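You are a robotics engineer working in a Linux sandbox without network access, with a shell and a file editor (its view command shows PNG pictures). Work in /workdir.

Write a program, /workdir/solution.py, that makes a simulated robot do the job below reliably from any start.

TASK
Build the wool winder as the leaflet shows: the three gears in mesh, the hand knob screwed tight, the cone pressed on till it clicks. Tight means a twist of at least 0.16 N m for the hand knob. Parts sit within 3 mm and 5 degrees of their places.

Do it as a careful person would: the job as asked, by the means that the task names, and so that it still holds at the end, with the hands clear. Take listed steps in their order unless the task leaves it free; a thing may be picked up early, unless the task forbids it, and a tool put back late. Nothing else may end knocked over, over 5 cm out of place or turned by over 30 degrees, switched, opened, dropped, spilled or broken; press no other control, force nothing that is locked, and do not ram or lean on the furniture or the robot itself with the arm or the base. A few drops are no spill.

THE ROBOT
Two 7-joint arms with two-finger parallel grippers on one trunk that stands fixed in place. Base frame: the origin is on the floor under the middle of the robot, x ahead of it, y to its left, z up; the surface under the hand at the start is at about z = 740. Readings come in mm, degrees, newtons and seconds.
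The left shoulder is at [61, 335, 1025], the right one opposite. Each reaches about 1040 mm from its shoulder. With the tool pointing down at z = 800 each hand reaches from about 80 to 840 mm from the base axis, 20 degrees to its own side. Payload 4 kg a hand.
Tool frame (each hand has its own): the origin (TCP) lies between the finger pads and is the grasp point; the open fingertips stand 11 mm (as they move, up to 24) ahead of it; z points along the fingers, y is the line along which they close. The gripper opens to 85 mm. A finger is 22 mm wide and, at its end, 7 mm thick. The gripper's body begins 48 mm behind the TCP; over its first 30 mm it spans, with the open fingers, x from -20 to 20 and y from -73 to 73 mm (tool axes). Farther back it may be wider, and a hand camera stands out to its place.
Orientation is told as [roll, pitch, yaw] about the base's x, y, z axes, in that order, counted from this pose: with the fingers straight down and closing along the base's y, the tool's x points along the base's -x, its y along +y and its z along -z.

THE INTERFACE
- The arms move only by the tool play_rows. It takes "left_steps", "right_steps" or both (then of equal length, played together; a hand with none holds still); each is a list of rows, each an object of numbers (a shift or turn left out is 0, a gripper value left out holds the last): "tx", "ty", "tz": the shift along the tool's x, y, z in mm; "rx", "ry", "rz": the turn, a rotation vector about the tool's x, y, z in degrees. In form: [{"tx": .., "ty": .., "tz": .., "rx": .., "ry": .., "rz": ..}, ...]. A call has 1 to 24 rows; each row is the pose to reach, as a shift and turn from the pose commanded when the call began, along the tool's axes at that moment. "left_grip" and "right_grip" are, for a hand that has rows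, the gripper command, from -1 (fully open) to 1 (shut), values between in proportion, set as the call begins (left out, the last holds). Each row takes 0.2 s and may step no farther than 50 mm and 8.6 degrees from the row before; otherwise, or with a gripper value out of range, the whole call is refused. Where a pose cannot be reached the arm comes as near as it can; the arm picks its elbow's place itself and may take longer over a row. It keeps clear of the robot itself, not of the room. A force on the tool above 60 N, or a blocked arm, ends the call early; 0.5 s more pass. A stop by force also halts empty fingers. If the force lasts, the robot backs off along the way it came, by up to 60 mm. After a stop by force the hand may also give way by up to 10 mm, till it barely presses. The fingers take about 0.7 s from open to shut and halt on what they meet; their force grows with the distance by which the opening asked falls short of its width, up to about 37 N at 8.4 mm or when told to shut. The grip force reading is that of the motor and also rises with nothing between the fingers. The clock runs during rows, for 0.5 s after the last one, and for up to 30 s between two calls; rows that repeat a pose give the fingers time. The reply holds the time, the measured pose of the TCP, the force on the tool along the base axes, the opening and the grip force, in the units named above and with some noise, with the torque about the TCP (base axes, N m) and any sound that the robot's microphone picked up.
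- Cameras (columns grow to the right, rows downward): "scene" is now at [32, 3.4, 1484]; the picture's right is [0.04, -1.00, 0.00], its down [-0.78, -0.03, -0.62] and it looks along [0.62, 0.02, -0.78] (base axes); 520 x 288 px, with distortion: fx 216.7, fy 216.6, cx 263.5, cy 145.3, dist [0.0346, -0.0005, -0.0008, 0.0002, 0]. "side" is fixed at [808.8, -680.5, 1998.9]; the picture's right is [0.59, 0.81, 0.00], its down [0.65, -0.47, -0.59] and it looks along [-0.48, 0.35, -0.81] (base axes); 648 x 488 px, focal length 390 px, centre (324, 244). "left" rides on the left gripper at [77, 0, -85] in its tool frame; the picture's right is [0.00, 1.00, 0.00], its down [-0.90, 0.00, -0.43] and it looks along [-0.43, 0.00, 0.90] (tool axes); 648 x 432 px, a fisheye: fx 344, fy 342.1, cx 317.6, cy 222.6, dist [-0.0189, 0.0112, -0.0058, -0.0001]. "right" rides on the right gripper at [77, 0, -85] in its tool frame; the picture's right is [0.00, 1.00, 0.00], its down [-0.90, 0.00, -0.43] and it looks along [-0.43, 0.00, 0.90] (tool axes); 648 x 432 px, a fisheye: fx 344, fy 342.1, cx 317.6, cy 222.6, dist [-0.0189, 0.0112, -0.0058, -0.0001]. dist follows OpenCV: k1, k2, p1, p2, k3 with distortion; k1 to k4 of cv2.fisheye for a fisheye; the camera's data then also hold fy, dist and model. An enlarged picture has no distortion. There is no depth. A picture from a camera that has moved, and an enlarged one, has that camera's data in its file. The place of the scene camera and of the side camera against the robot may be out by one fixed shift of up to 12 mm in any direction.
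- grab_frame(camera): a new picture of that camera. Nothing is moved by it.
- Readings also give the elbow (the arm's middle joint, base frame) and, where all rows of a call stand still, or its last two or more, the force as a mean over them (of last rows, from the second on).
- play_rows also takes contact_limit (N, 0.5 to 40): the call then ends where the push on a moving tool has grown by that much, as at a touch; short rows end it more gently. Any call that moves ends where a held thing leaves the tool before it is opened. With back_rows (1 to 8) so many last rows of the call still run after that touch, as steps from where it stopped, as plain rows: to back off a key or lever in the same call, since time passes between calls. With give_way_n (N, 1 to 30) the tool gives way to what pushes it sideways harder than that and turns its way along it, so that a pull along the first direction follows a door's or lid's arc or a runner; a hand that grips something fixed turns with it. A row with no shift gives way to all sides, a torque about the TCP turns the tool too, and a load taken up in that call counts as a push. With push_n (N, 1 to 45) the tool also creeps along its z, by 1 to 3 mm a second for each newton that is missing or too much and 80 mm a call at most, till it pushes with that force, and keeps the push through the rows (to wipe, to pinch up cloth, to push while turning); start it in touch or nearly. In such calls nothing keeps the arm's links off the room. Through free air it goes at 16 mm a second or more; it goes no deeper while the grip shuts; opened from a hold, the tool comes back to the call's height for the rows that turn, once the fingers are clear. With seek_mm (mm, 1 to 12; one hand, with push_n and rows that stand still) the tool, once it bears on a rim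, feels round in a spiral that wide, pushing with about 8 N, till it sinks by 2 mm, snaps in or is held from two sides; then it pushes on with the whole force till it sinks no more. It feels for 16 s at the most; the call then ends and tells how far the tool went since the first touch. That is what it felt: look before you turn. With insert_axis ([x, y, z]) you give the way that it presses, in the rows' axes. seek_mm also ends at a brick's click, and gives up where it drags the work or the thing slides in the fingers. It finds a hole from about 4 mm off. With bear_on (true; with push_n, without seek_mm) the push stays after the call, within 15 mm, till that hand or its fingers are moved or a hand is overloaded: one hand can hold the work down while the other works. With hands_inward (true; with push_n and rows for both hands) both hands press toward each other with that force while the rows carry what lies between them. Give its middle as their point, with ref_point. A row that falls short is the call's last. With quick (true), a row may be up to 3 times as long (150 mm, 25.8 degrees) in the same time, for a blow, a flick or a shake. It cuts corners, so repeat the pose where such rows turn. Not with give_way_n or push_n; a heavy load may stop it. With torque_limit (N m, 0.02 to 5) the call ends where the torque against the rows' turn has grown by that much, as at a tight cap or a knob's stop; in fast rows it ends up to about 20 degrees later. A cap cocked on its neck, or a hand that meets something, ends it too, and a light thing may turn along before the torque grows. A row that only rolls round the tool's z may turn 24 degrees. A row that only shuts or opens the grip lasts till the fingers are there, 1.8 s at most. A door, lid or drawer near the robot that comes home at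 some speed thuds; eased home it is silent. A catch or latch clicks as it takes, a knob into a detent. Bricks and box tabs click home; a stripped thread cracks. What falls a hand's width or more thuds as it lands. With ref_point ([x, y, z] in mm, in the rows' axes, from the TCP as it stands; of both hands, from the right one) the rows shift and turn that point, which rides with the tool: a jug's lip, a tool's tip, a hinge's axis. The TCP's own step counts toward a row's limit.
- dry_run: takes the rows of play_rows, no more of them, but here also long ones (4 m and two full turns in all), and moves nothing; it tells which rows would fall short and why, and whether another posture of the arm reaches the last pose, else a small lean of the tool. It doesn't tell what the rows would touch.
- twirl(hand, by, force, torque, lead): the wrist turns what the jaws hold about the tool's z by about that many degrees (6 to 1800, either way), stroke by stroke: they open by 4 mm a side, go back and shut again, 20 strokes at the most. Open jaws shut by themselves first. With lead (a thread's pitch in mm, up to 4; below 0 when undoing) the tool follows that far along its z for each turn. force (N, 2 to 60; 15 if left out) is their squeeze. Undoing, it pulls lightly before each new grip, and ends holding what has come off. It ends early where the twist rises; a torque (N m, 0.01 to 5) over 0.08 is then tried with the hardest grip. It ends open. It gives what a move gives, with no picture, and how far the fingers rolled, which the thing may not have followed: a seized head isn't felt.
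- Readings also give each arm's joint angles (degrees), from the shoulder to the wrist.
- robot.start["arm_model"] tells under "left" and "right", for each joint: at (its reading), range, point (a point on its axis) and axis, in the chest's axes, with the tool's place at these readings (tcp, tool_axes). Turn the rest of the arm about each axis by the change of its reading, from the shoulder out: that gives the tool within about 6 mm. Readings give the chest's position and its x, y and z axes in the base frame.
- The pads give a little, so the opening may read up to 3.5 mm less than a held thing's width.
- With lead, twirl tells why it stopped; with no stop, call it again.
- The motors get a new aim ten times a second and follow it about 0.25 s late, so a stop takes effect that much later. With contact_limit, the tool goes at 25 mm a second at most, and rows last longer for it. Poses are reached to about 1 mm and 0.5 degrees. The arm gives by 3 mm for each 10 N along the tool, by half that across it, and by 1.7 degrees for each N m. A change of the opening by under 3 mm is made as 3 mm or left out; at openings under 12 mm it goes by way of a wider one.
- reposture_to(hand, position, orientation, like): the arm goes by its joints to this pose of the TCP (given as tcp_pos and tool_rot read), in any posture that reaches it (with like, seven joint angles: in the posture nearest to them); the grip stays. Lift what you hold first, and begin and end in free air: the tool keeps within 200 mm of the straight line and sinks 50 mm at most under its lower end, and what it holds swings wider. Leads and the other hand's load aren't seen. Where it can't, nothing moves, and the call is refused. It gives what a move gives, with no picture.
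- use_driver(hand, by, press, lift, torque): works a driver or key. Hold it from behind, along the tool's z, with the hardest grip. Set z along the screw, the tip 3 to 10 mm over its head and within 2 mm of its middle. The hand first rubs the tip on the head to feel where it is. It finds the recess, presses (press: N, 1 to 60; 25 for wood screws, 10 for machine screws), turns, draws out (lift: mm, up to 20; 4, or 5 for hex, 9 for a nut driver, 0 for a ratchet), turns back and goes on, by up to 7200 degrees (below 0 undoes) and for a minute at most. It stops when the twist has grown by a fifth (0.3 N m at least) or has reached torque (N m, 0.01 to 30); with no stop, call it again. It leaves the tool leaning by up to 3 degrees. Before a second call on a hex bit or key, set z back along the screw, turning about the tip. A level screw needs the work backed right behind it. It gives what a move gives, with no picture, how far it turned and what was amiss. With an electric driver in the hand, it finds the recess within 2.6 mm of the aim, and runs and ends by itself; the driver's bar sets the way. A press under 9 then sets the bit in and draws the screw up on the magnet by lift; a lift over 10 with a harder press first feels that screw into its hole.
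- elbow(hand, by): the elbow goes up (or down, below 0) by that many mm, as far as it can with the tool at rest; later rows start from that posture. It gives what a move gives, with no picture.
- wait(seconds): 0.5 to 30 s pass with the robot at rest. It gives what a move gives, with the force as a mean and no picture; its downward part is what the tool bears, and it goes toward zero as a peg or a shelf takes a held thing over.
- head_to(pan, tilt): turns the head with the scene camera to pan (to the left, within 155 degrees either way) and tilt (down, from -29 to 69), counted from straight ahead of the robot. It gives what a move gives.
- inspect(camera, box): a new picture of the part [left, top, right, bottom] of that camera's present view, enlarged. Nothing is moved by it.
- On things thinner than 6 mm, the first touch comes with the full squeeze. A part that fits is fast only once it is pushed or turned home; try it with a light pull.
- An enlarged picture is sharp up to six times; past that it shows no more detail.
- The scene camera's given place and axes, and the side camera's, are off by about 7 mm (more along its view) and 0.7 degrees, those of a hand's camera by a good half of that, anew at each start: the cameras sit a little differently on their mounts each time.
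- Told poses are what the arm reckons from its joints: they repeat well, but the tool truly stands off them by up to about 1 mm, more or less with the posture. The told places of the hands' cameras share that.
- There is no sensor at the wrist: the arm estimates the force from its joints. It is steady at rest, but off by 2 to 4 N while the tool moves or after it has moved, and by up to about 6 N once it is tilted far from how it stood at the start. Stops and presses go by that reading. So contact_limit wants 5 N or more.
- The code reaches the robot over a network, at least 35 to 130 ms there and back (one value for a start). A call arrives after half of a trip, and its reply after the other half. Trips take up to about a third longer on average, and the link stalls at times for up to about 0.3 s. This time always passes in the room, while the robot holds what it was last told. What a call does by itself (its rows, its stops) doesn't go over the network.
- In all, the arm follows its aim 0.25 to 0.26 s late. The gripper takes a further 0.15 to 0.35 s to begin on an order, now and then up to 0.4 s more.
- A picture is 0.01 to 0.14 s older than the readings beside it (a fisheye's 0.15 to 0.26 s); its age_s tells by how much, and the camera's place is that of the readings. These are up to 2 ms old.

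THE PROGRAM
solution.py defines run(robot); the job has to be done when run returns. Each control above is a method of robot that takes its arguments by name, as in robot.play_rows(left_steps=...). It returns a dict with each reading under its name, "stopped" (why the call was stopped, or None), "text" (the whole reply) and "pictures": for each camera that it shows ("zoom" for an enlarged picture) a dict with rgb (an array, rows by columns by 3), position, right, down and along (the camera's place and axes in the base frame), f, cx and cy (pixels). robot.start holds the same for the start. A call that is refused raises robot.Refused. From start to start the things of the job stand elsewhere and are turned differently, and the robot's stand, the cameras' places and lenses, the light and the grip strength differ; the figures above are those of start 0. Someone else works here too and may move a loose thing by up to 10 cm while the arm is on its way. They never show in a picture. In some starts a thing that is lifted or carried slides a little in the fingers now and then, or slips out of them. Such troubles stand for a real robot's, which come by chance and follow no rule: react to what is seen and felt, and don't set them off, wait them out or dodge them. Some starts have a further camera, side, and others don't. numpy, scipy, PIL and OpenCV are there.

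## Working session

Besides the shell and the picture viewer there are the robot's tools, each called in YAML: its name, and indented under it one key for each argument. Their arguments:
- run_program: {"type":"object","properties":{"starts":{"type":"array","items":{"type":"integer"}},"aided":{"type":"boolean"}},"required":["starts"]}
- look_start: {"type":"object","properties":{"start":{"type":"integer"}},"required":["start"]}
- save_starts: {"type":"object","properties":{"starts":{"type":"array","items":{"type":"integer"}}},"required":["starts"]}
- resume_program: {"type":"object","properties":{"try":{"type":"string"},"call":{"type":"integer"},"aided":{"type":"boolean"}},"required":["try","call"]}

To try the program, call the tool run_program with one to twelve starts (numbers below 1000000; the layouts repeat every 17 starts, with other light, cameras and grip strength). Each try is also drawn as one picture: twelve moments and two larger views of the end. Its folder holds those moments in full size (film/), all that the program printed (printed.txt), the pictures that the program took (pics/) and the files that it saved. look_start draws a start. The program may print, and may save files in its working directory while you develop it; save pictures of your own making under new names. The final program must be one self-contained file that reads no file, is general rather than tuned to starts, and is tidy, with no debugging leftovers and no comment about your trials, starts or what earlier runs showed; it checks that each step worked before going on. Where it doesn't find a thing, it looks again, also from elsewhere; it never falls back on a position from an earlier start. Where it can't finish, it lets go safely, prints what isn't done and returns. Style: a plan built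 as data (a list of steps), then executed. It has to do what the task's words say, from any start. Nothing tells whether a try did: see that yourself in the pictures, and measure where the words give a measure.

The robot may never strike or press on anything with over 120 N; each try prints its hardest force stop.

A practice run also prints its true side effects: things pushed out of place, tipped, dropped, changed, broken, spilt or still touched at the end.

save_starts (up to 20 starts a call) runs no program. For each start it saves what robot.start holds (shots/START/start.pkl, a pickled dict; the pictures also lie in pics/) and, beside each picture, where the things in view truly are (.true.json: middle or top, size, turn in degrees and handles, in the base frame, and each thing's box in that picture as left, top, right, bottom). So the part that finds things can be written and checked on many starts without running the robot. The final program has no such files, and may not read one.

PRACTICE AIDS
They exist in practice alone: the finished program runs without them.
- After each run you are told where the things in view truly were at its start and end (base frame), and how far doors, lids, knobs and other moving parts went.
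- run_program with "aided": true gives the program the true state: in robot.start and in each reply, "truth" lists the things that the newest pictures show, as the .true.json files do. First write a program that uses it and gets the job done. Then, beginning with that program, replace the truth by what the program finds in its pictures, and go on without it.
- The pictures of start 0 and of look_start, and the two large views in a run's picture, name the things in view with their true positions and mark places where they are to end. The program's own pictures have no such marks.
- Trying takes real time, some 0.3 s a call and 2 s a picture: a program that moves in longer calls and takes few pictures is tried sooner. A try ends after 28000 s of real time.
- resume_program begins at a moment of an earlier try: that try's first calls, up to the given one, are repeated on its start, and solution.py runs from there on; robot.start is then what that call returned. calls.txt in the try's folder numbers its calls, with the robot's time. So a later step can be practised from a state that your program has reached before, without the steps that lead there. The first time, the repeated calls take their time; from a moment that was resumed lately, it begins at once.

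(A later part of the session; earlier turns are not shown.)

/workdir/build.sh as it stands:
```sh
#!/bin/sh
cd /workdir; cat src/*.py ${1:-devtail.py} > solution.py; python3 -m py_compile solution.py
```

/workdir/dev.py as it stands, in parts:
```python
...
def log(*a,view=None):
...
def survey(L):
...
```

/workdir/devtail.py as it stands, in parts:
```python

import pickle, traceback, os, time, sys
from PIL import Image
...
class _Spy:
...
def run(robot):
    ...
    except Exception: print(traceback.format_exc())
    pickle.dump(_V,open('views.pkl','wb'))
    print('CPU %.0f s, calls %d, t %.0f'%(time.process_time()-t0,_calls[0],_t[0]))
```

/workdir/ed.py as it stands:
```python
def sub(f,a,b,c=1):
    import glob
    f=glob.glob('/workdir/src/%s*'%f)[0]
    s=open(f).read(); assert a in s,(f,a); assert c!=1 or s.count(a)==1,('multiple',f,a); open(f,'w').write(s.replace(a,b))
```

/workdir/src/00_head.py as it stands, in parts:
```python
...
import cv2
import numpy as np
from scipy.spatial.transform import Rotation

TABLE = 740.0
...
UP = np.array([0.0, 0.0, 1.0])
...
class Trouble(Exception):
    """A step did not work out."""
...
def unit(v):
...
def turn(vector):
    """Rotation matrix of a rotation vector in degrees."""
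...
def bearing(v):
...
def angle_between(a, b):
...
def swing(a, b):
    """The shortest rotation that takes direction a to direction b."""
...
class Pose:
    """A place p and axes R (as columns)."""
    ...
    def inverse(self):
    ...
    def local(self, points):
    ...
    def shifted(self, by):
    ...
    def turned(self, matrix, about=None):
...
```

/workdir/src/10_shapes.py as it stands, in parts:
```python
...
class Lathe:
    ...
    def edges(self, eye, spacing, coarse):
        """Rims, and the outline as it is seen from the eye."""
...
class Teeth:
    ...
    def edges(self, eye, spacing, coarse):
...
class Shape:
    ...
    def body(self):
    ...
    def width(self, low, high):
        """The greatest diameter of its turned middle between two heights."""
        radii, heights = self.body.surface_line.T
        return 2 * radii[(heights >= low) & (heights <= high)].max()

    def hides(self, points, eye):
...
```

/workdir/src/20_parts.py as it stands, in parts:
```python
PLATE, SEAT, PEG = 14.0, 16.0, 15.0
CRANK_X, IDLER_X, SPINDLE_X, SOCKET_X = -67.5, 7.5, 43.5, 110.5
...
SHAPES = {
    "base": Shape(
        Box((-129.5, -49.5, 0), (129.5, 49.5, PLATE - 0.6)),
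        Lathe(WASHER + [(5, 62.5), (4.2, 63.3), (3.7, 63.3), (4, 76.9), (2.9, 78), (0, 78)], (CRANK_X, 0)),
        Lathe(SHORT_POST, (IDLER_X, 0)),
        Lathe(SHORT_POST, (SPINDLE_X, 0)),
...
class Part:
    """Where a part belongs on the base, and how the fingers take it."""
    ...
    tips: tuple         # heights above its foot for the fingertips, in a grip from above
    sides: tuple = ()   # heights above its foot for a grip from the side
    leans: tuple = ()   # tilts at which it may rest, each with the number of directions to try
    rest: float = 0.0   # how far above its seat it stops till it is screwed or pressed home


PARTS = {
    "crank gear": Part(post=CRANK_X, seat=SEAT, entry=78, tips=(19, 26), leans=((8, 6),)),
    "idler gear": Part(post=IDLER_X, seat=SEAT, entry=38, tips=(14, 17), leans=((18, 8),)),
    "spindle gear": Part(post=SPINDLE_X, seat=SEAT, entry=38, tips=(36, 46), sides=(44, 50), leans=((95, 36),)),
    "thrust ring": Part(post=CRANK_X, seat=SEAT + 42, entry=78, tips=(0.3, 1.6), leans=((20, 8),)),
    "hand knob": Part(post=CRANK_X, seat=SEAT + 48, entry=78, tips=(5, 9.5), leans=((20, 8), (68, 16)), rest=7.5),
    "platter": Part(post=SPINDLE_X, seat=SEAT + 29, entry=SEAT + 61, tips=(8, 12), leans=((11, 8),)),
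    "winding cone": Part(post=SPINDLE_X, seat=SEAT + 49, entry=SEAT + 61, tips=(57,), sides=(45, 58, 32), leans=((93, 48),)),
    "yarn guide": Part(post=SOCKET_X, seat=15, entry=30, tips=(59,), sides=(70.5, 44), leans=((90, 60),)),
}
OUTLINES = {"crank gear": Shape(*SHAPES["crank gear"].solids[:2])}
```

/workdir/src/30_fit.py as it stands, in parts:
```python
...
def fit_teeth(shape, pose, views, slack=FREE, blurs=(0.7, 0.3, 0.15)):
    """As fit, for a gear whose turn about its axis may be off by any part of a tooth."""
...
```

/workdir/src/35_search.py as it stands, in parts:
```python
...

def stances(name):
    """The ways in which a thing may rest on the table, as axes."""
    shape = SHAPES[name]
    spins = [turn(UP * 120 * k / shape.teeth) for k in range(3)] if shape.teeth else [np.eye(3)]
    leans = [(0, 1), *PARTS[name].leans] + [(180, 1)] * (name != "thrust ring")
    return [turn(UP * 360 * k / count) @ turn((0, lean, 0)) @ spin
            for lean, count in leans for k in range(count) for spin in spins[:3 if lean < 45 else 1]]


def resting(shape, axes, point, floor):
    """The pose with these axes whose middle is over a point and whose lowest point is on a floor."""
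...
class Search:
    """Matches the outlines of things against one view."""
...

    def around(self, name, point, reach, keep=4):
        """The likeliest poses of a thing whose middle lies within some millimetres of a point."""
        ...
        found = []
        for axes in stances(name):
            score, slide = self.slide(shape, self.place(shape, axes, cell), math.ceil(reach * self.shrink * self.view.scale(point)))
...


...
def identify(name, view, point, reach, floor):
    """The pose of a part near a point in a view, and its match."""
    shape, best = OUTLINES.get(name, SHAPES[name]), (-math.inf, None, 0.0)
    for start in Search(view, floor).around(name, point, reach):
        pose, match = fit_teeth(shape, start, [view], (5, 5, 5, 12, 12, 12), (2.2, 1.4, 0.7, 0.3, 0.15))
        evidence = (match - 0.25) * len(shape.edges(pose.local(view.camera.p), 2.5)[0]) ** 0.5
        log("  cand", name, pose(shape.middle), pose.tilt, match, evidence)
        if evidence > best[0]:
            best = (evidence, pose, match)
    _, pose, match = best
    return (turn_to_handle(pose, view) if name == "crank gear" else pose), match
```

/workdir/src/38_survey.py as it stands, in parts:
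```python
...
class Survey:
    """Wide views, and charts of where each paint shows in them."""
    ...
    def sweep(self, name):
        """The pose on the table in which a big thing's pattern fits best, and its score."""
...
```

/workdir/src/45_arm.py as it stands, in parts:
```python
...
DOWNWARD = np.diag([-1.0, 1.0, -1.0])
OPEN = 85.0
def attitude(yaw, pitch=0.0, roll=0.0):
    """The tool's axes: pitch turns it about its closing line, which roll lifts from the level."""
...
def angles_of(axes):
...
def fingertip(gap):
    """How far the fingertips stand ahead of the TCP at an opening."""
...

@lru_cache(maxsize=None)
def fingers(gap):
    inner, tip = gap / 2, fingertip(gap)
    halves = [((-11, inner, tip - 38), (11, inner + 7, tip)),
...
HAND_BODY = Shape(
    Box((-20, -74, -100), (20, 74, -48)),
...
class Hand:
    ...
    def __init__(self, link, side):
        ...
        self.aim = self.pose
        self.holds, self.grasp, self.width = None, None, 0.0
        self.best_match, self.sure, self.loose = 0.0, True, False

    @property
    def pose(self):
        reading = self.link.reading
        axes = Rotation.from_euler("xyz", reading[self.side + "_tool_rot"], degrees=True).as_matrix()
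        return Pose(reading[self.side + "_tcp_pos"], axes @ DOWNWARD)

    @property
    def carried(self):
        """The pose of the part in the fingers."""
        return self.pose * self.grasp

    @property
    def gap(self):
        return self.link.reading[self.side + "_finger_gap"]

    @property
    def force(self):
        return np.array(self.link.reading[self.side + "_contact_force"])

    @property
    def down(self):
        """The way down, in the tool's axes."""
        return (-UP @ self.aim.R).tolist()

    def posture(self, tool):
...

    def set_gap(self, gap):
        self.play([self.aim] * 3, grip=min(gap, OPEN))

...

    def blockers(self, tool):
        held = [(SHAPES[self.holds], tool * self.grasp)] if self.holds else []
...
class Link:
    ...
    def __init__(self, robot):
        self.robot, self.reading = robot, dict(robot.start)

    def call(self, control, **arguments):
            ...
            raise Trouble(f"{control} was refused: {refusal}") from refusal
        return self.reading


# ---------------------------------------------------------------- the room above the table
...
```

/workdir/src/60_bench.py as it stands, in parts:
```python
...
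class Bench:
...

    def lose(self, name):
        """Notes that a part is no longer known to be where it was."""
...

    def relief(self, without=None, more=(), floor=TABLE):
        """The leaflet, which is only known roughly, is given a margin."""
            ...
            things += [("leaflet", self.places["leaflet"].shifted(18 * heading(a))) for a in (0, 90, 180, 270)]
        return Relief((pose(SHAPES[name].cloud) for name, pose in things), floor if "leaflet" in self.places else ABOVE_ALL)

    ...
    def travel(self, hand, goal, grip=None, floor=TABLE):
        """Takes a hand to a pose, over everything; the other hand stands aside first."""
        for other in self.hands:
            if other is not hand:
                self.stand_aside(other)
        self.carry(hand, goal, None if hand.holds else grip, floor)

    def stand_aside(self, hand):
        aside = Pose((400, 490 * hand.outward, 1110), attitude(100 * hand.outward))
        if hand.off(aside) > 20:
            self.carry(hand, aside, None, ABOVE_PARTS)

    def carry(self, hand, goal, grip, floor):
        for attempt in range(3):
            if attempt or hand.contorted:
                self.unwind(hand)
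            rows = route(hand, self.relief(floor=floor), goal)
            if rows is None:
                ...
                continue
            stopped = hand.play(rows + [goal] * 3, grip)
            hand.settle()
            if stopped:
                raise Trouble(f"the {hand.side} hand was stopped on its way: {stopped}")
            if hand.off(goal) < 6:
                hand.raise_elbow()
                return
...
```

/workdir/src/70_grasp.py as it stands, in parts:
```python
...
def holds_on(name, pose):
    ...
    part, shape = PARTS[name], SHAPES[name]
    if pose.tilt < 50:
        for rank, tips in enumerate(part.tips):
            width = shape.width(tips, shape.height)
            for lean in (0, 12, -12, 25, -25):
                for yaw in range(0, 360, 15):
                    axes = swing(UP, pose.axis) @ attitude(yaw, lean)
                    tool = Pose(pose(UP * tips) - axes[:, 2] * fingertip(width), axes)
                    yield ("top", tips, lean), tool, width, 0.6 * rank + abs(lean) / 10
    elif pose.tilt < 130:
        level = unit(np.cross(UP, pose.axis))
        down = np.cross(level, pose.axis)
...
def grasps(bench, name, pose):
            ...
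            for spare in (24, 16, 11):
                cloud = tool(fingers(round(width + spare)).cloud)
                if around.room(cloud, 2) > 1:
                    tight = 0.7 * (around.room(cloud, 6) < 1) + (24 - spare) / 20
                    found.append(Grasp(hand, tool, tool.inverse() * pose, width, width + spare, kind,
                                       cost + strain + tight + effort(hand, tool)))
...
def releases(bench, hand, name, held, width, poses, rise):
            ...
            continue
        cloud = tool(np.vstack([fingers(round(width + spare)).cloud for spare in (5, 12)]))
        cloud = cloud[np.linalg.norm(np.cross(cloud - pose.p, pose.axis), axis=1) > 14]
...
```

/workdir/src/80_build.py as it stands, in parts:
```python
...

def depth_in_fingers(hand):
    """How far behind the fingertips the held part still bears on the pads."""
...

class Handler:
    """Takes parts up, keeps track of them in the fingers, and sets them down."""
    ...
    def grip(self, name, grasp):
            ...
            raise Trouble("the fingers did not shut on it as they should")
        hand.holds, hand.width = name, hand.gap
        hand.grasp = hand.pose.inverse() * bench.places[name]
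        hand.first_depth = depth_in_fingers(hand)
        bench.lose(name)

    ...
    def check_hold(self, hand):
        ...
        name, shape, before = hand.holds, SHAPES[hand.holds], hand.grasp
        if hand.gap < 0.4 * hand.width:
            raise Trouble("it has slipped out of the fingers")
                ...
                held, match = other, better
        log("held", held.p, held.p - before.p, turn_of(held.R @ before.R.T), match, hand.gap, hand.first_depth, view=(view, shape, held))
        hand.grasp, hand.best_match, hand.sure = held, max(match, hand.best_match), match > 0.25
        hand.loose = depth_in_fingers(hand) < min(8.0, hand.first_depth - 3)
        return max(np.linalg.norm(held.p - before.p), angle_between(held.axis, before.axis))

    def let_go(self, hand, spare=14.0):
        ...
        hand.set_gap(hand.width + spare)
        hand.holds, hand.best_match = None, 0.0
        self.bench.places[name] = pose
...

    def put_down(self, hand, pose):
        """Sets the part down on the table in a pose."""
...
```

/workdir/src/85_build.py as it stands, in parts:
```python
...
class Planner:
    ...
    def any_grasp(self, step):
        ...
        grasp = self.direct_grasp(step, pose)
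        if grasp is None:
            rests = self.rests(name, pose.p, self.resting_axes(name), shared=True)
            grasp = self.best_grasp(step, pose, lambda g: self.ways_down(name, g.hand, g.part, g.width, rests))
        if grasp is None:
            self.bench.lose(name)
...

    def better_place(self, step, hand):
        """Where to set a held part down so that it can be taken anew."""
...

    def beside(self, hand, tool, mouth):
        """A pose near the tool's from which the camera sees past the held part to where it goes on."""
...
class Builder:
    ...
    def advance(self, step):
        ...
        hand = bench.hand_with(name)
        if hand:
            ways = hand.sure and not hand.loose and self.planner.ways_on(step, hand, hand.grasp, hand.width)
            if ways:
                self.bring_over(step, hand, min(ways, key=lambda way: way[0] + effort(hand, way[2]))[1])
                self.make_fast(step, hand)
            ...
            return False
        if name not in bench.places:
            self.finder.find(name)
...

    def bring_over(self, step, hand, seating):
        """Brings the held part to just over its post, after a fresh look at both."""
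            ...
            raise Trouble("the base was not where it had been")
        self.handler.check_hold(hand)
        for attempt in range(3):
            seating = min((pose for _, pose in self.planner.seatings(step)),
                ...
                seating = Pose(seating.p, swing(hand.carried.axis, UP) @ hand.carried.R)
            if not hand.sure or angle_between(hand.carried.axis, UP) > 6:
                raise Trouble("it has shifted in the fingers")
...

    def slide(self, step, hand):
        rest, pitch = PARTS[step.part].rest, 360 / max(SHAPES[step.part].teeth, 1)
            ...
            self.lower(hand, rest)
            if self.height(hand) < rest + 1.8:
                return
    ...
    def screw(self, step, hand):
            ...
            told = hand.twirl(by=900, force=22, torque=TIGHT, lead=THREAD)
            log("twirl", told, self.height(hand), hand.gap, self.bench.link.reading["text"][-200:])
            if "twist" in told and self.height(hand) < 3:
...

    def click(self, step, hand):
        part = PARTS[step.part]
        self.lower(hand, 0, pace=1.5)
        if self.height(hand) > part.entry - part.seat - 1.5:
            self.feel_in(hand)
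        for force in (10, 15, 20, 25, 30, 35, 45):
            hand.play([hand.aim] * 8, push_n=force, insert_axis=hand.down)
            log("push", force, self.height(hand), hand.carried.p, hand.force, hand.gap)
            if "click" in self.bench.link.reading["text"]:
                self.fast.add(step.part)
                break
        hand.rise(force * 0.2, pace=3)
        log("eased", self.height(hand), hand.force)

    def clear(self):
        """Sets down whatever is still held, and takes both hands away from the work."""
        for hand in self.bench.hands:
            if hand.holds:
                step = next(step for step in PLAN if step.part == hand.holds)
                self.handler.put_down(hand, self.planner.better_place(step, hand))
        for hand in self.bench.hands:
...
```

```bash
cd /workdir; ls -l --time-style=full-iso runs/015_start*/{solution.py,printed.txt,film.png} | cut -c30-; grep -v "  cand" runs/015_start2/printed.txt | grep -v -E "^(right_|left_|chest|head|fingers|strokes)" | cut -c1-190 | sed -n 1,125p | grep -v -E "confirm|held|mate" 
```

```text
509 1970-01-01 00:00:00.000000000 +0000 runs/015_start0/film.png
056 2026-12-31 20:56:34.152368197 +0000 runs/015_start0/printed.txt
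712 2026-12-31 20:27:50.647222940 +0000 runs/015_start0/solution.py
843 1970-01-01 00:00:00.000000000 +0000 runs/015_start2/film.png
916 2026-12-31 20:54:53.591828640 +0000 runs/015_start2/printed.txt
712 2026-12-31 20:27:50.111485537 +0000 runs/015_start2/solution.py
#1 c15 t28 outline leaflet 1.27 [896.  76. 740.] [892.91  69.52 740.  ] -87.03 0.27 
#2 c15 t28 outline base 0.95 [580.  28. 740.] [582.7   28.12 740.  ] 30.01 0.23 
#3 c25 t54 calibrate right [580.06  29.15 740.  ] 28.55 0.4 [-1.62 -2.47 -5.03] [-0.06 -0.22 -0.14] 
#4 c36 t82 calibrate left [579.64  29.72 740.  ] 28.78 0.38 [-1.11 -2.4   2.35] [-0.   -0.05  0.  ] 
#5 c36 t82 outline gear board 0.73 [632. 308. 740.] [631.7  310.46 740.  ] 101.85 0.39 
#6 c36 t82 outline parts board 0.82 [ 640. -224.  740.] [ 638.85 -225.5   740.  ] -90.12 0.37 
#10 c38 t89 spot crank gear 0.31 [676. 320. 760.] [664.68 338.33 770.06] 0.26 0.77  |err [1. 0. 1.] tilt 0
#15 c39 t89 spot idler gear 0.42 [564. 328. 762.] [564.16 332.3  761.7 ] 0.26 0.76  |err [1. 1. 2.] tilt 0
#20 c43 t102 spot spindle gear 0.46 [ 636. -280.  760.] [ 637.14 -273.09  779.31] 170.94 0.13  |err [  32. -487.    1.] tilt 0
#25 c47 t113 spot spindle gear 0.43 [608. 216. 760.] [605.23 214.89 778.88] 0.16 0.74  |err [0. 1. 1.] tilt 0
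#30 c51 t124 spot thrust ring 0.47 [ 636. -280.  758.] [ 640.9  -280.64  755.96] 1.09 0.63  |err [ 1. -1. -1.] tilt 0
#35 c52 t124 spot hand knob 0.46 [ 480. -252.  758.] [ 485.77 -251.59  747.75] 0.51 0.68  |err [ 1.  1. -0.] tilt 0
#38 c54 t128 spot platter 0.32 [ 684. -156.  755.] [ 697.17 -163.64  756.72] 0.25 0.53  |err [ 1. -1. -1.] tilt 0
#43 c55 t128 spot winding cone 0.5 [ 572. -216.  764.] [ 555.28 -193.39  764.54] 92.62 0.54  |err [1. 2. 1.] tilt 93
#48 c57 t132 spot yarn guide 0.31 [ 672. -396.  754.] [ 696.67 -378.25  745.49] 84.92 0.49  |err [-0. -1. -5.] tilt 86
#49 c57 t132 grasp crank gear left ('top', 19, 0) [75.    0.23 -0.11] 48.0 0.57 None 
#52 c65 t151 gap 22.4 24.0 [ 0.28  0.05 -0.36] 
#54 c70 t159 base [579.69  29.65 739.84] 28.75 [ 0.03 -0.04 -0.16] 0.6  |err [-0. -0. -0.] tilt 0
#57 c76 t170 lower 0.25 [-2.3  0.6  4.5] 22.4 None 
#58 c80 t176 POST crank gear [-0.35  0.14  0.1 ] 0.1 -0.49 0.75 0.49  |err [0. 0. 0.] tilt 0
crank gear: in place
#59 c80 t176 grasp idler gear left ('top', 14, 0) [-150.     -0.21    0.15] 44.0 0.6 None 
#62 c86 t188 gap 20.0 20.0 [-0.69  0.11 -0.22] 
#64 c90 t195 base [579.88  29.5  739.77] 28.8 [ 0.1  -0.27 -0.23] 0.71  |err [-0. -1. -0.] tilt 0
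#68 c95 t202 lower 0.38 [-4.   1.7  5.6] 20.0 None 
#69 c99 t207 POST idler gear [ 0.12 -0.39  0.86] 0.29 -37.49 0.79 0.63  |err [0. 0. 1.] tilt 0
idler gear: in place
#70 c99 t207 grasp spindle gear left ('top', 36, 0) [-165.     -0.01   -0.16] 38.0 0.42 None 
#71 c100 t211 SHORT left [605.26 214.81 865.23] 7.44 [24.2, 43.7, 21.2, 78.3, -16.5, 61.0, -15.3] [] 
#72 c103 t220 unwound left [ 585.2  212.  1154.7] [11.1, 34.7, -4.0, 38.2, 2.4, 107.3, 79.6] 
#75 c110 t233 gap 14.0 14.0 [ 0.2  -0.12  0.25] 
#77 c114 t238 base [579.81  29.71 740.59] 28.98 [ 0.02 -0.08  0.59] 0.55  |err [-0. -0.  1.] tilt 0
#81 c119 t245 lower 0.54 [-2.3  0.6  0.3] 14.0 stopped in row 15 (left hand): the force on the tool changed 
#82 c123 t250 POST spindle gear [0.41 0.18 0.17] 0.14 -37.09 0.68 0.5  |err [0. 1. 1.] tilt 0
spindle gear: in place
#83 c123 t250 grasp thrust ring right ('top', 0.3, 0) [-60.    -0.96  -0.53] 50.0 0.62 None 
#86 c132 t270 gap 24.0 26.0 [-0.51  0.3   0.22] 
#88 c136 t276 base [580.19  29.21 739.5 ] 28.16 [-0.05  0.49 -0.5 ] 0.5  |err [ 0. -1. -0.] tilt 0
#91 c141 t283 lower -0.13 [ 0.6 -0.7  0.5] 24.0 stopped in row 15 (right hand): the force on the tool change 
#92 c145 t289 POST thrust ring [ 0.12 -0.22 -0.99] 1.12 90.91 0.61 0.51  |err [ 1. -0. -0.] tilt 0
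thrust ring: in place
#93 c145 t289 grasp hand knob right ('top', 5, 0) [-45.    -0.01   0.51] 51.79 0.69 None 
#96 c151 t300 gap 27.2 27.79 [-0.19 -0.06  0.07] 
#98 c155 t306 base [580.37  28.86 739.62] 28.1 [ 0.07  0.01 -0.38] 0.49  |err [ 0. -1. -0.] tilt 0
#101 c160 t312 lower 6.33 [ 3.5 -1.4  1.7] 27.2 stopped in row 10 (right hand): the force on the tool change 
#102 c161 t376 twirl  4.24 41.2 .4]
#103 c162 t438 twirl  2.45 41.2 3.1]
#104 c163 t490 twirl the twist at the wrist rose to the torque asked for 1.93 41.2 , 0.1, 1024.7]
stopped: the twist at the wrist rose to the torque asked for 
#105 c167 t495 POST hand knob [ 0.79  0.04 -0.84] 0.85 -138.65 0.62 0.49  |err [ 1. -1. -1.] tilt 0
hand knob: in place
#106 c167 t495 grasp platter right ('top', 8, 0) [180.     0.14   0.21] 56.0 0.41 None 
#109 c173 t506 gap 31.2 32.0 [-0.29  0.49  0.51] 
#111 c177 t512 base [581.02  28.47 739.41] 28.84 [ 0.2   1.67 -0.59] 0.48  |err [ 1. -2. -1.] tilt 0
#114 c182 t520 lower -0.37 [ 1.  -1.6  5.7] 31.2 None 
#115 c186 t525 POST platter [-0.02  0.13 -1.  ] 0.38 -15.66 0.67 0.57  |err [ 1. -1. -1.] tilt 0
platter: in place
#116 c186 t525 grasp winding cone right ('side', 45, 60, -1, 10) [-53.92 -32.62  -0.  ] 56.49 1.12 None 
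#119 c193 t539 gap 33.2 32.49 [-0.11  0.02  0.65] 
#121 c198 t547 base [581.62  28.41 739.78] 28.12 [ 0.82 -0.7  -0.22] 0.56  |err [ 2. -2. -0.] tilt 0
#124 c203 t555 lower 1.33 [ 3.  -1.7  6.2] 33.2 None 
#125 c204 t557 push 10 1.35 [620.23  49.75 806.35] [ 2.  -3.3 10. ] 33.2 
#126 c205 t559 push 15 1.3 [620.3   49.92 806.3 ] [-0.7 -4.6 15.2] 33.2 
#127 c206 t561 push 20 1.24 [620.31  50.11 806.24] [-0.7 -5.3 20.2] 33.2 
#128 c207 t564 push 25 1.11 [620.38  50.33 806.11] [-1.3 -4.8 24.5] 33.2 
   ! play_rows ['heard: snap']
#129 c208 t566 push 30 0.08 [620.03  50.74 805.08] [-4.8 -6.6 29.4] 33.2 
#130 c209 t568 push 35 0.02 [620.18  51.03 805.02] [-6.1 -7.5 34.8] 33.2 
#131 c210 t570 push 45 -0.05 [620.8   52.05 804.95] [-7.1 -8.6 44.4] 33.2 
#132 c211 t572 eased 0.0 [-4.  -5.  31.9] 
#133 c219 t592 POST winding cone [-0.31 -0.28  0.26] 0.23 74.59 0.71 0.4  |err [1. 1. 0.] tilt 0
#134 c219 t592 grasp winding cone left ('top', 57, 0) [60.   -0.23 -0.01] 53.88 0.31 0.26 
#137 c225 t602 gap 30.4 29.88 [ 0.2  -0.26  0.45] 
#138 c226 t603 lower 0.62 [-1.5 -0.1  6.4] 30.4 None 
#139 c227 t606 push 10 0.62 [618.01  50.47 805.62] [-2.5  0.5 10.5] 30.4 
#140 c228 t608 push 15 0.62 [618.01  50.37 805.62] [-3.6  1.1 14.6] 30.4 
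#141 c229 t610 push 20 0.62 [618.11  50.27 805.62] [-4.9  1.9 20. ] 30.4 
#142 c230 t612 push 25 0.62 [618.08  50.25 805.62] [-6.3  2.8 25.3] 30.4 
#143 c231 t614 push 30 0.42 [618.58  50.1  805.42] [-7.5  3.4 29.4] 30.4 
#144 c232 t617 push 35 0.32 [619.2   49.68 805.32] [-7.7  3.3 34.5] 30.4 
#145 c233 t619 push 45 0.22 [620.77  48.92 805.22] [-9.7  4.9 44.7] 30.4 
#146 c234 t620 eased 0.22 [-6.3  2.8 32.5] 
#147 c238 t626 POST winding cone [-0.24 -0.42  0.2 ] 0.29 74.48 0.57 0.28  |err [ 0. -0.  0.] tilt 0
#148 c238 t626 grasp winding cone left ('top', 57, 0) [60.   -0.2  -0.21] 53.88 0.27 0.2 
```

```bash
cd /workdir; python3 - <<'EOF'
from ed import sub
# sounds
sub('45','''        self.robot, self.reading = robot, dict(robot.start)
''','''        self.robot, self.reading, self.sounds = robot, dict(robot.start), []
''')
sub('45','''        return self.reading

''','''        self.sounds += [line for line in self.reading["text"].splitlines() if line.startswith("heard")]
        return self.reading

''')
sub('45','''    def blockers(self, tool):''','''    def cloud(self, tool, gap):
        return tool(np.vstack([fingers(round(gap)).cloud, HAND_BODY.cloud]))

    def blockers(self, tool):''')
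sub('45','''    def set_gap(self, gap):''','''    def back_off(self, by):
        return self.line(self.aim.shifted(-by * self.aim.axis), pace=15)

    def set_gap(self, gap):''')
sub('10','''        """The greatest diameter of its turned middle between two heights."""
        radii, heights = self.body.surface_line.T
        return 2 * radii[(heights >= low) & (heights <= high)].max()
''','''        """The greatest diameter of its turned middle, or of its teeth, between two heights."""
        radii, heights = self.body.surface_line.T
        teeth = [s.radius for s in self.solids if isinstance(s, Teeth) and s.high > low]
        return 2 * max([*radii[(heights >= low) & (heights <= high)], *teeth])
''')
s=open('src/20_parts.py').read()
i=s.index('    sides: tuple = ()'); j=s.index('OUTLINES')
s=s[:i]+'''    sides: tuple = ()   # heights above its foot for a grip from the side
    unders: tuple = ()  # heights above its foot for the fingertips, when it lies upside down
    leans: tuple = ()   # tilts at which it likes to rest, each with the number of directions to try
    rest: float = 0.0   # how far above its seat it stops till it is screwed home


PARTS = {
    "crank gear": Part(CRANK_X, seat=SEAT, entry=78, tips=(19, 26), leans=((8, 6),)),
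    "idler gear": Part(IDLER_X, seat=SEAT, entry=38, tips=(13.5, 17), sides=(6,), unders=(19, 11),
                       leans=((18, 8), (136, 12), (180, 1))),
    "spindle gear": Part(SPINDLE_X, seat=SEAT, entry=38, tips=(36, 46), sides=(44, 50), unders=(19,), leans=((95, 36),)),
    "thrust ring": Part(CRANK_X, seat=SEAT + 42, entry=78, tips=(0.3, 1.6), sides=(2.5,), leans=((20, 8),)),
    "hand knob": Part(CRANK_X, seat=SEAT + 48, entry=78, tips=(4, 9.5), sides=(10,), unders=(14, 11),
                      leans=((20, 8), (68, 16), (90, 16), (180, 1)), rest=7.5),
    "platter": Part(SPINDLE_X, seat=SEAT + 29, entry=SEAT + 61, tips=(8, 12), sides=(3,), unders=(14, 7),
                    leans=((11, 8), (151, 12), (180, 1))),
    "winding cone": Part(SPINDLE_X, seat=SEAT + 49, entry=SEAT + 61, tips=(57,), sides=(45, 58, 32), unders=(25,), leans=((93, 48),)),
    "yarn guide": Part(SOCKET_X, seat=15, entry=30, tips=(59,), sides=(70.5, 44), unders=(40,), leans=((90, 60),)),
}
'''+s[j:]
open('src/20_parts.py','w').write(s)
# stances
sub('35','''def stances(name):
    """The ways in which a thing may rest on the table, as axes."""
    shape = SHAPES[name]
    spins = [turn(UP * 120 * k / shape.teeth) for k in range(3)] if shape.teeth else [np.eye(3)]
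    leans = [(0, 1), *PARTS[name].leans] + [(180, 1)] * (name != "thrust ring")
    return [turn(UP * 360 * k / count) @ turn((0, lean, 0)) @ spin
            for lean, count in leans for k in range(count) for spin in spins[:3 if lean < 45 else 1]]
''','''ANY_LEANS = [(lean, max(1, round(20 * math.sin(math.radians(lean))))) for lean in range(15, 181, 15)]


def stances(name, leans):
    """The axes of a part at some tilts, each in a number of directions."""
    shape = SHAPES[name]
    spins = [turn(UP * 120 * k / shape.teeth) for k in range(3)] if shape.teeth else [np.eye(3)]
    return [turn(UP * 360 * k / count) @ turn((0, lean, 0)) @ spin for lean, count in leans for k in range(count)
            for spin in spins[:3 if abs(lean - 90) > 35 else 1] if lean <= 90 or name != "thrust ring"]
''')
sub('35',"def around(self, name, point, reach, keep=4):","def around(self, name, leans, point, reach, keep=4):")
sub('35',"for axes in stances(name):","for axes in stances(name, leans):")
sub('35','''    shape, best = OUTLINES.get(name, SHAPES[name]), (-math.inf, None, 0.0)
    for start in Search(view, floor).around(name, point, reach):
        pose, match = fit_teeth(shape, start, [view], (5, 5, 5, 12, 12, 12), (2.2, 1.4, 0.7, 0.3, 0.15))
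        evidence = (match - 0.25) * len(shape.edges(pose.local(view.camera.p), 2.5)[0]) ** 0.5
        log("  cand", name, pose(shape.middle), pose.tilt, match, evidence)
        if evidence > best[0]:
            best = (evidence, pose, match)
    _, pose, match = best
''','''    shape, search, best = OUTLINES.get(name, SHAPES[name]), Search(view, floor), (-math.inf, None, 0.0)
    for leans in ([(0, 1), *PARTS[name].leans], ANY_LEANS):
        for start in search.around(name, leans, point, reach):
            pose, match = fit_teeth(shape, start, [view], (6, 6, 8, 12, 12, 12), (2.2, 1.4, 0.7, 0.3, 0.15))
            evidence = (match - 0.25) * len(shape.edges(pose.local(view.camera.p), 2.5)[0]) ** 0.5
            log("  cand", name, pose(shape.middle), pose.tilt, match, evidence)
            if evidence > best[0]:
                best = (evidence, pose, match)
        if best[2] > 0.55:
            break
    _, pose, match = best
    if name == "thrust ring" and pose.tilt > 90:
        pose = pose.turned(turn(180 * pose.R[:, 0]), pose(shape.middle))
''')
# grasps
sub('70','''    if pose.tilt < 50:
        for rank, tips in enumerate(part.tips):
            width = shape.width(tips, shape.height)
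            for lean in (0, 12, -12, 25, -25):
                for yaw in range(0, 360, 15):
                    axes = swing(UP, pose.axis) @ attitude(yaw, lean)
                    tool = Pose(pose(UP * tips) - axes[:, 2] * fingertip(width), axes)
                    yield ("top", tips, lean), tool, width, 0.6 * rank + abs(lean) / 10
    elif pose.tilt < 130:
''','''    upright = pose.tilt < 90
    if abs(pose.tilt - 90) > 35:
        for rank, tips in enumerate(part.tips if upright else part.unders):
            width = shape.width(tips, shape.height) if upright else shape.width(0, tips)
            for lean in (0, 12, -12, 25, -25):
                for yaw in range(0, 360, 15):
                    axes = swing(UP, pose.axis if upright else -pose.axis) @ attitude(yaw, lean)
                    tool = Pose(pose(UP * tips) - axes[:, 2] * fingertip(width), axes)
                    yield ("end", tips, lean), tool, width, 0.6 * rank + abs(lean) / 10
    if abs(pose.tilt - 90) < 50:
''')
sub('70','''                cloud = tool(fingers(round(width + spare)).cloud)
                if around.room(cloud, 2) > 1:
''','''                opening = min(width + spare, OPEN)
                cloud = tool(fingers(round(opening)).cloud)
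                if (around if opening > width + 10 else bare).room(cloud, 2) > 1:
''')
sub('70',"width, width + spare, kind,","width, opening, kind,")
sub('70',"fingers(round(width + spare)).cloud for spare in (5, 12)","fingers(round(min(width + spare, OPEN))).cloud for spare in (5, 12)")
s=open('src/70_grasp.py').read()
s+='''

MEETING_PLACES = [(x, y, TABLE + 110) for x in (400, 500) for y in (-110, 0, 110)]


def meetings(bench, hand, name, held, width):
    """Ways to pass a held part to the other hand, which takes it by its top: a cost, the giver's pose, the taker's grasp."""
    other, shape, tips = bench.other(hand), SHAPES[name], PARTS[name].tips[0]
    taken_width = shape.width(tips, shape.height)
    giver = cKDTree(hand.cloud(held.inverse(), width + 4))
    across, found = unit(np.cross(UP, held.R[1])), []
    for closing in (across, -across):
        taking = Pose(UP * (tips + fingertip(taken_width)), np.c_[np.cross(closing, -UP), closing, -UP])
        if min(giver.query(other.cloud(taking, taken_width + spare))[0].min() for spare in (0, 16)) < 2:
            continue
        for place, lean, way, spin in product(MEETING_PLACES, (90, 45, 0), (90, 120, 60), range(0, 360, 45)):
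            axes = turn(UP * way * other.outward) @ turn((0, lean, 0)) @ turn(UP * (spin - bearing(across)))
            pose = Pose(place - axes @ shape.middle, axes)
            tools = {hand: pose * held.inverse(), other: pose * taking}
            if max(abs(tool.R[2, 1]) for tool in tools.values()) < 0.8:
                found.append((sum(arm.strain(tool) for arm, tool in tools.items()), pose, tools))
    relief, kept = bench.relief(name, floor=TABLE + 30), []
    for _, pose, tools in sorted(found, key=lambda f: f[0])[:80]:
        ends = [(arm, tool.shifted(-back * tool.axis)) for arm, tool in tools.items() for back in (0, 100)]
        lift = UP * max(0, 30 - min(relief.room_for_hand(arm, tool, OPEN) for arm, tool in ends),
                        25 - relief.room(pose(shape.cloud), 14))
        strain = max(arm.strain(tool.shifted(lift)) for arm, tool in ends)
        if strain < 1:
            grasp = Grasp(other, tools[other].shifted(lift), tools[other].inverse() * pose, taken_width, taken_width + 16, (), 0.0)
            kept.append((strain + lift[2] / 100, tools[hand].shifted(lift), grasp))
    return sorted(kept, key=lambda f: f[0])
'''
open('src/70_grasp.py','w').write(s)
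sub('00',"import numpy as np\n","import numpy as np\nfrom scipy.spatial import cKDTree\n")
sub('00',"lru_cache\n","lru_cache\nfrom itertools import product\n")
# bench
sub('60','''    def lose(self''','''    def other(self, hand):
        return self.hands[hand is self.hands[0]]

    def lose(self''')
sub('60','''    def relief(self, without=None, more=(), floor=TABLE):''','''    def relief(self, without=None, more=(), floor=TABLE, clouds=()):''')
sub('60','''        return Relief((pose(SHAPES[name].cloud) for name, pose in things), floor if "leaflet" in self.places else ABOVE_ALL)''',
'''        clouds = [*clouds, *(pose(SHAPES[name].cloud) for name, pose in things)]
        return Relief(clouds, floor if "leaflet" in self.places else ABOVE_ALL)''')
sub('60','''        for other in self.hands:
            if other is not hand:
                self.stand_aside(other)
''','''        self.stand_aside(self.other(hand))
''')
sub('60','''    def carry(self, hand, goal, grip, floor):
''','''    def carry(self, hand, goal, grip, floor, clouds=()):
''')
sub('60',"rows = route(hand, self.relief(floor=floor), goal)","rows = route(hand, self.relief(floor=floor, clouds=clouds), goal)")
sub('60','''            stopped = hand.play(rows + [goal] * 3, grip)
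            hand.settle()
''','''            stopped = hand.play(rows + [goal] * 3, grip)
            hand.settle()
            if not stopped and 3 < hand.off(goal) < 30:
                stopped = hand.line(goal, rest=3)
                hand.settle()
''')
# handler
sub('80','''    def put_down(self, hand, pose):''','''    def pass_over(self, hand, tool, grasp):
        """Holds the part out to the other hand, which takes it by its top."""
        bench, name, shape, other = self.bench, hand.holds, SHAPES[hand.holds], grasp.hand
        bench.travel(hand, tool)
        if self.check_hold(hand) > 4:
            raise Trouble("it has shifted in the fingers")
        giver = [hand.cloud(hand.pose, hand.gap), hand.carried(shape.cloud)]
        bench.carry(other, grasp.tool.shifted(-100 * grasp.tool.axis), OPEN, TABLE + 30, giver)
        try:
            pose = hand.carried
            for back, blurs in ((45, (3, 2, 1.2, 0.7, 0.3, 0.15)), (0, (1.5, 0.7, 0.3, 0.15))):
                goal = pose * grasp.part.inverse()
                other.glide(goal.shifted(-back * goal.axis), pace=12 if back else 5, grip=grasp.opening, contact_limit=8)
                view = other.look(pose(shape.middle), shape.size + 12)
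                view.blockers.append((fingers(round(hand.gap)), hand.pose))
                pose, match = fit_teeth(shape, pose, [view], (3, 3, 3, 3, 3, 3), blurs)
                log("offered", pose.p - hand.carried.p, angle_between(pose.axis, hand.carried.axis), match, other.off(other.aim), view=(view, shape, pose))
                if match < 0.3:
                    raise Trouble("the other hand does not see it")
            other.glide(pose * grasp.part.inverse(), contact_limit=8)
            other.play([other.aim] * 4, grip=0)
            log("taken", other.gap, grasp.width, other.force, hand.force)
            if abs(other.gap - grasp.width) > 3.5:
                raise Trouble("the other hand did not get hold of it")
        except Trouble:
            other.set_gap(grasp.opening)
            other.back_off(100)
            raise
        other.take(name, pose)
        hand.set_gap(hand.width + 14)
        hand.holds = None
        hand.back_off(100)
        bench.stand_aside(hand, [other.cloud(other.pose, other.gap), other.carried(shape.cloud)])
        self.check_hold(other)

    def put_down(self, hand, pose):''')
sub('60','''    def stand_aside(self, hand):''','''    def stand_aside(self, hand, clouds=()):''')
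sub('60',"self.carry(hand, aside, None, ABOVE_PARTS)","self.carry(hand, aside, None, ABOVE_PARTS, clouds)")
sub('80','''        hand.holds, hand.width = name, hand.gap
        hand.grasp = hand.pose.inverse() * bench.places[name]
        hand.first_depth = depth_in_fingers(hand)
''','''        hand.take(name, bench.places[name])
''')
s=open('src/80_build.py').read()
i=s.index('def depth_in_fingers'); j=s.index('class Handler'); s=s[:i]+s[j:]
s=s.replace("        hand.loose = depth_in_fingers(hand) < min(8.0, hand.first_depth - 3)\n","")
s=s.replace("hand.holds, hand.best_match = None, 0.0","hand.holds = None").replace("hand.first_depth, view","hand.depth, view")
open('src/80_build.py','w').write(s)
sub('85',"hand.holds, hand.best_match = None, 0.0","hand.holds = None")
sub('45','''        self.holds, self.grasp, self.width = None, None, 0.0
        self.best_match, self.sure, self.loose = 0.0, True, False
''','''        self.holds = self.grasp = None
        self.width = self.first_depth = self.best_match = 0.0
        self.sure = True
''')
sub('45','''    @property
    def gap(self):''','''    @property
    def depth(self):
        """How far behind the fingertips the held part still bears on the pads."""
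        x, y, z = self.grasp(SHAPES[self.holds].cloud).T
        between = (np.abs(x) < 11) & (z < fingertip(self.gap))
        borne = between & (np.abs(y - y.mean()) > self.gap / 2 - 2.5)
        return float(np.max(fingertip(self.gap) - z[borne], initial=0.0))

    @property
    def loose(self):
        """Whether the held part has slid so far that it may fall."""
        return self.depth < min(8.0, self.first_depth - 3)

    @property
    def empty(self):
        return self.gap < 0.4 * self.width

    def take(self, name, pose):
        """Notes that the fingers have shut on a part."""
        self.holds, self.grasp, self.width = name, self.pose.inverse() * pose, self.gap
        self.first_depth, self.best_match, self.sure = self.depth, 0.0, True

    @property
    def gap(self):''')
for f in ('80','85'):
    import glob
    p=glob.glob('src/%s*'%f)[0]; s=open(p).read().replace("hand.gap < 0.4 * hand.width","hand.empty"); open(p,'w').write(s)
sub('45',"        self.play([self.aim] * 3, grip=min(gap, OPEN))","        self.play([self.aim] * 3, grip=gap)")
# planner
sub('85','''        if grasp is None:
            self.bench.lose(name)''','''        if grasp is None:
            grasp = self.best_grasp(step, pose, lambda g: meetings(self.bench, g.hand, name, g.part, g.width))
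        if grasp is None:
            self.bench.lose(name)''')
s=open('src/85_build.py').read()
i=s.index('    def better_place'); j=s.index('    def beside')
s=s[:i]+'''    def places_down(self, hand, axes, shared):
        """Poses in which the held part can be set down, the handiest first."""
        rests = self.rests(hand.holds, hand.carried.p, axes, shared)
        ways = self.ways_down(hand.holds, hand, hand.grasp, hand.width, rests)
        return [pose for _, pose, _ in sorted(ways, key=lambda way: way[0] + 2 * effort(hand, way[2]))]

    def better_place(self, step, hand):
        """A pose in which to set the held part down, from which it goes straight to its place; or None."""
        for shared in (False, True):
            tried = []
            for pose in self.places_down(hand, self.resting_axes(step.part), shared):
                if len(tried) < 10 and all(np.linalg.norm(pose(UP * 30) - other) > 14 for other in tried):
                    tried.append(pose(UP * 30))
                    if self.direct_grasp(step, pose):
                        return pose
        return None

    def any_place(self, hand):
        """A pose in which to set the held part down, upright if that can be done."""
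        for axes in (self.resting_axes(hand.holds), hand.carried.R, DOWNWARD @ hand.grasp.R):
            for pose in self.places_down(hand, axes, shared=False):
                return pose
        raise Trouble("no free place for it was found")

'''+s[j:]
i=s.index('        if hand:\n            ways'); j=s.index('        if name not in bench.places:')
s=s[:i]+'''        if hand:
            self.bring_on(step, hand)
            return False
'''+s[j:]
s=s.replace('''    def bring_over(self''','''    def bring_on(self, step, hand):
        """Takes the held part to its post, or else to where it can be taken in a better way."""
        planner, firm = self.planner, hand.sure and not hand.loose
        if ways := firm and planner.ways_on(step, hand, hand.grasp, hand.width):
            self.bring_over(step, hand, min(ways, key=lambda way: way[0] + effort(hand, way[2]))[1])
            self.make_fast(step, hand)
        elif place := hand.sure and planner.better_place(step, hand):
            self.handler.put_down(hand, place)
        elif ways := firm and meetings(self.bench, hand, step.part, hand.grasp, hand.width):
            self.handler.pass_over(hand, *ways[0][1:])
        else:
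            self.handler.put_down(hand, planner.any_place(hand))

    def bring_over(self''')
s=s.replace('''                step = next(step for step in PLAN if step.part == hand.holds)
                self.handler.put_down(hand, self.planner.better_place(step, hand))''','''                self.handler.put_down(hand, self.planner.any_place(hand))''')
s=s.replace('''        self.handler.check_hold(hand)
        for attempt in range(3):''','''        self.handler.check_hold(hand)
        for attempt in range(3):''')
s=s.replace("if not hand.sure or angle_between(hand.carried.axis, UP) > 6:","if not hand.sure or hand.carried.tilt > 6:")
i=s.index('    def click('); j=s.index('    def clear(')
s=s[:i]+'''    def click(self, step, hand):
        sounds = self.bench.link.sounds
        sounds.clear()
        self.slide(step, hand, near=4.0)
        for force in (12, 18, 24, 30, 35, 40, 45, 50, 54):
            if any("snap" in sound or "click" in sound for sound in sounds):
                break
            if force <= 45:
                hand.play([hand.aim] * 8, push_n=force, insert_axis=hand.down)
            else:
                hand.rise(-1.4, rest=5)
            log("push", force, self.height(hand), hand.carried.p, hand.force, hand.gap)
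        if any("snap" in sound or "click" in sound for sound in sounds):
            self.fast.add(step.part)
        hand.rise(max(0.2 * hand.force[2], 1.0), pace=3)
        log("eased", self.height(hand), hand.force)

'''+s[j:]
s=s.replace("def slide(self, step, hand):","def slide(self, step, hand, near=1.8):").replace("if self.height(hand) < rest + 1.8:","if self.height(hand) < rest + near:")
s=s.replace(", self.bench.link.reading[\"text\"][-200:])",", self.bench.link.reading.get(\"fingers rolled\"))")
open('src/85_build.py','w').write(s)

s=open('devtail.py').read()
s=s.replace("import pickle, traceback, os, time, sys","import pickle, traceback, os, time, sys, builtins\n_f=open('log.txt','w')\ndef print(*a,flush=True): builtins.print(*a,file=_f,flush=True)")
s=s.replace("    pickle.dump(_V","""    try:
        spy=_Spy(robot); spy.grab_frame(camera='scene'); b=_T['base']; B=Pose(np.r_[b['centre'][:2],TABLE],turn(UP*b['yaw']))
        e={n:np.linalg.norm(B((p.post,0,p.seat+SHAPES[n].height/2))-_T[n]['centre']) for n,p in PARTS.items()}
        builtins.print('VERDICT',[(n,round(x)) for n,x in e.items() if x>2.9] or 'ok'); print('VERDICT',{n:round(x,1) for n,x in e.items()})
    except Exception as e: pass
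    L=[l[:110] for l in open('log.txt').read().splitlines() if l[0:1] not in '# ' and not l.endswith('in place') and 'VERDICT' not in l]
    builtins.print('\\n'.join(L if len(L)<8 else L[:4]+['...']+L[-3:]))
    pickle.dump(_V""")
open('devtail.py','w').write(s)
EOF
./build.sh; cat > t.py <<'EOF'
from dev import *
class R:
    Refused=Exception
    def __init__(s,L): s.start=pickle.load(open(f'shots/{L}/start.pkl','rb'))
def mock(L):
    b=Builder(R(L)); views,T=survey(L)
    for n in ('base','gear board','parts board','leaflet'):
        if n in T: b.bench.places[n]=Pose(np.r_[T[n]['centre'][:2],TABLE],turn(UP*T[n]['yaw']))
    b.finder.survey=b.finder.survey_of(list(views.values()))
    return b,T
if __name__=='__main__':
  b,T=mock(13); b.bench.places['crank gear']=b.bench.seat_of('crank gear'); b.bench.places['idler gear']=b.bench.seat_of('idler gear')
  for st in PLAN[1:]:
    n=st.part
    for tilt in {'idler gear':(180,136,90),'hand knob':(180,90,68),'platter':(180,151),'thrust ring':(90,),'spindle gear':(102,),'winding cone':(93,180),'yarn guide':(86,)}[n]:
        keep=b.bench.places.get(n)
        b.bench.places[n]=resting(SHAPES[n],turn(UP*30)@turn((0,tilt,0)),np.array([700,-40,0.]),TABLE); t=time.time()
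        try:
            g=b.planner.any_grasp(st); h=g.hand
            m=meetings(b.bench,h,n,g.part,g.width)
            print(n,tilt,h.side,g.kind,angles_of(g.tool.R),'direct',bool(b.planner.ways_on(st,h,g.part,g.width)),'meet',len(m),m and (round(m[0][0],2),m[0][1].p,angles_of(m[0][1].R),angles_of(m[0][2].tool.R)),round(time.time()-t,1))
        except Trouble as e: print(n,tilt,e)
        b.bench.places.pop(n,None)
        if keep: b.bench.places[n]=keep
EOF
python3 t.py
```

```text
Traceback (most recent call last):
  File "/workdir/t.py", line 12, in <module>
    b,T=mock(13); b.bench.places['crank gear']=b.bench.seat_of('crank gear'); b.bench.places['idler gear']=b.bench.seat_of('idler gear')
        ~~~~^^^^
  File "/workdir/t.py", line 9, in mock
    b.finder.survey=b.finder.survey_of(list(views.values()))
                    ~~~~~~~~~~~~~~~~~~^^^^^^^^^^^^^^^^^^^^^^
  File "<string>", line 1334, in survey_of
KeyError: 'leaflet'
```

```bash
cd /workdir; python3 - <<'EOF'
s=open('t.py').read()
s=s.replace("    b.finder.survey=","    if 'leaflet' not in T: b.bench.places['leaflet']=Survey(list(views.values())).sweep('leaflet')[0]\n    b.finder.survey=")
open('t.py','w').write(s)
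open('mock.py','w').write(s[:s.index("if __name__")])
EOF
python3 t.py
```

```text
idler gear 180 right ('end', 19, 0) [-30.   0.  -0.] direct False meet 42 (np.float64(0.72), array([ 500.  , -125.85,  895.22]), array([ 90., -90.,  45.]), array([-90., -90.,  45.])) 2.5
idler gear 136 left ('end', 19, 0) [-150.   44.    0.] direct False meet 42 (np.float64(0.72), array([500.  , -94.15, 895.22]), array([-90., -90., -45.]), array([ 90., -90., -45.])) 2.3
idler gear 90 right ('side', 6, 90, -1, 14) [-150.    0.    0.] direct False meet 49 (np.float64(0.27), array([500.73,  99.45, 849.58]), array([-84.74,  54.74, -30.  ]), array([-155.26,  -35.26,   30.  ])) 1.8
spindle gear 102 no way to take it was found
thrust ring 90 right ('side', 2.5, 90, -1, 10) [-150.    0.    0.] direct False meet 47 (np.float64(0.27), array([505.5 ,  98.05, 857.59]), array([-84.74,  54.74, -30.  ]), array([-155.26,  -35.26,   30.  ])) 1.9
hand knob 180 right ('end', 14, 0) [-30.   0.  -0.] direct False meet 42 (np.float64(0.72), array([ 500.  , -129.03,  895.22]), array([ 90., -90.,  45.]), array([-90., -90.,  45.])) 1.8
hand knob 90 right ('side', 10, 90, -1, 10) [-150.    0.    0.] direct False meet 47 (np.float64(0.27), array([506.15,  99.4 , 858.93]), array([-84.74,  54.74, -30.  ]), array([-155.26,  -35.26,   30.  ])) 1.6
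hand knob 68 left ('side', 10, 90, 1, 7) [ 30. -22.   0.] direct False meet 66 (np.float64(0.26), array([507.24, 122.96, 860.43]), array([-95.26, -54.74, -30.  ]), array([155.26, -35.26, -30.  ])) 1.8
platter 180 right ('end', 14, 0) [-30.   0.  -0.] direct False meet 42 (np.float64(0.72), array([ 500.  , -118.1 ,  895.22]), array([ 90., -90.,  45.]), array([-90., -90.,  45.])) 2.3
platter 151 left ('end', 14, 0) [ 30. -29.   0.] direct False meet 42 (np.float64(0.72), array([ 500.  , -101.9 ,  895.22]), array([-90., -90.,  45.]), array([ 90., -90.,  45.])) 1.9
winding cone 93 right ('side', 32, 90, -1, 14) [-150.   -3.    0.] direct True meet 46 (np.float64(0.27), array([499.16,  93.88, 846.  ]), array([-84.74,  54.74, -30.  ]), array([-155.26,  -35.26,   30.  ])) 0.7
winding cone 180 left ('end', 25, 12) [135.  12.   0.] direct False meet 37 (np.float64(0.61), array([496.46, -66.44, 874.01]), array([-90., -78.,  45.]), array([-90.,  90., -45.])) 2.3
yarn guide 86 right ('side', 70.5, 90, -1, 7) [-150.    4.   -0.] direct True meet 49 (np.float64(0.25), array([516.96, 113.2 , 879.76]), array([-84.74,  54.74, -30.  ]), array([-155.26,  -35.26,   30.  ])) 0.8
```

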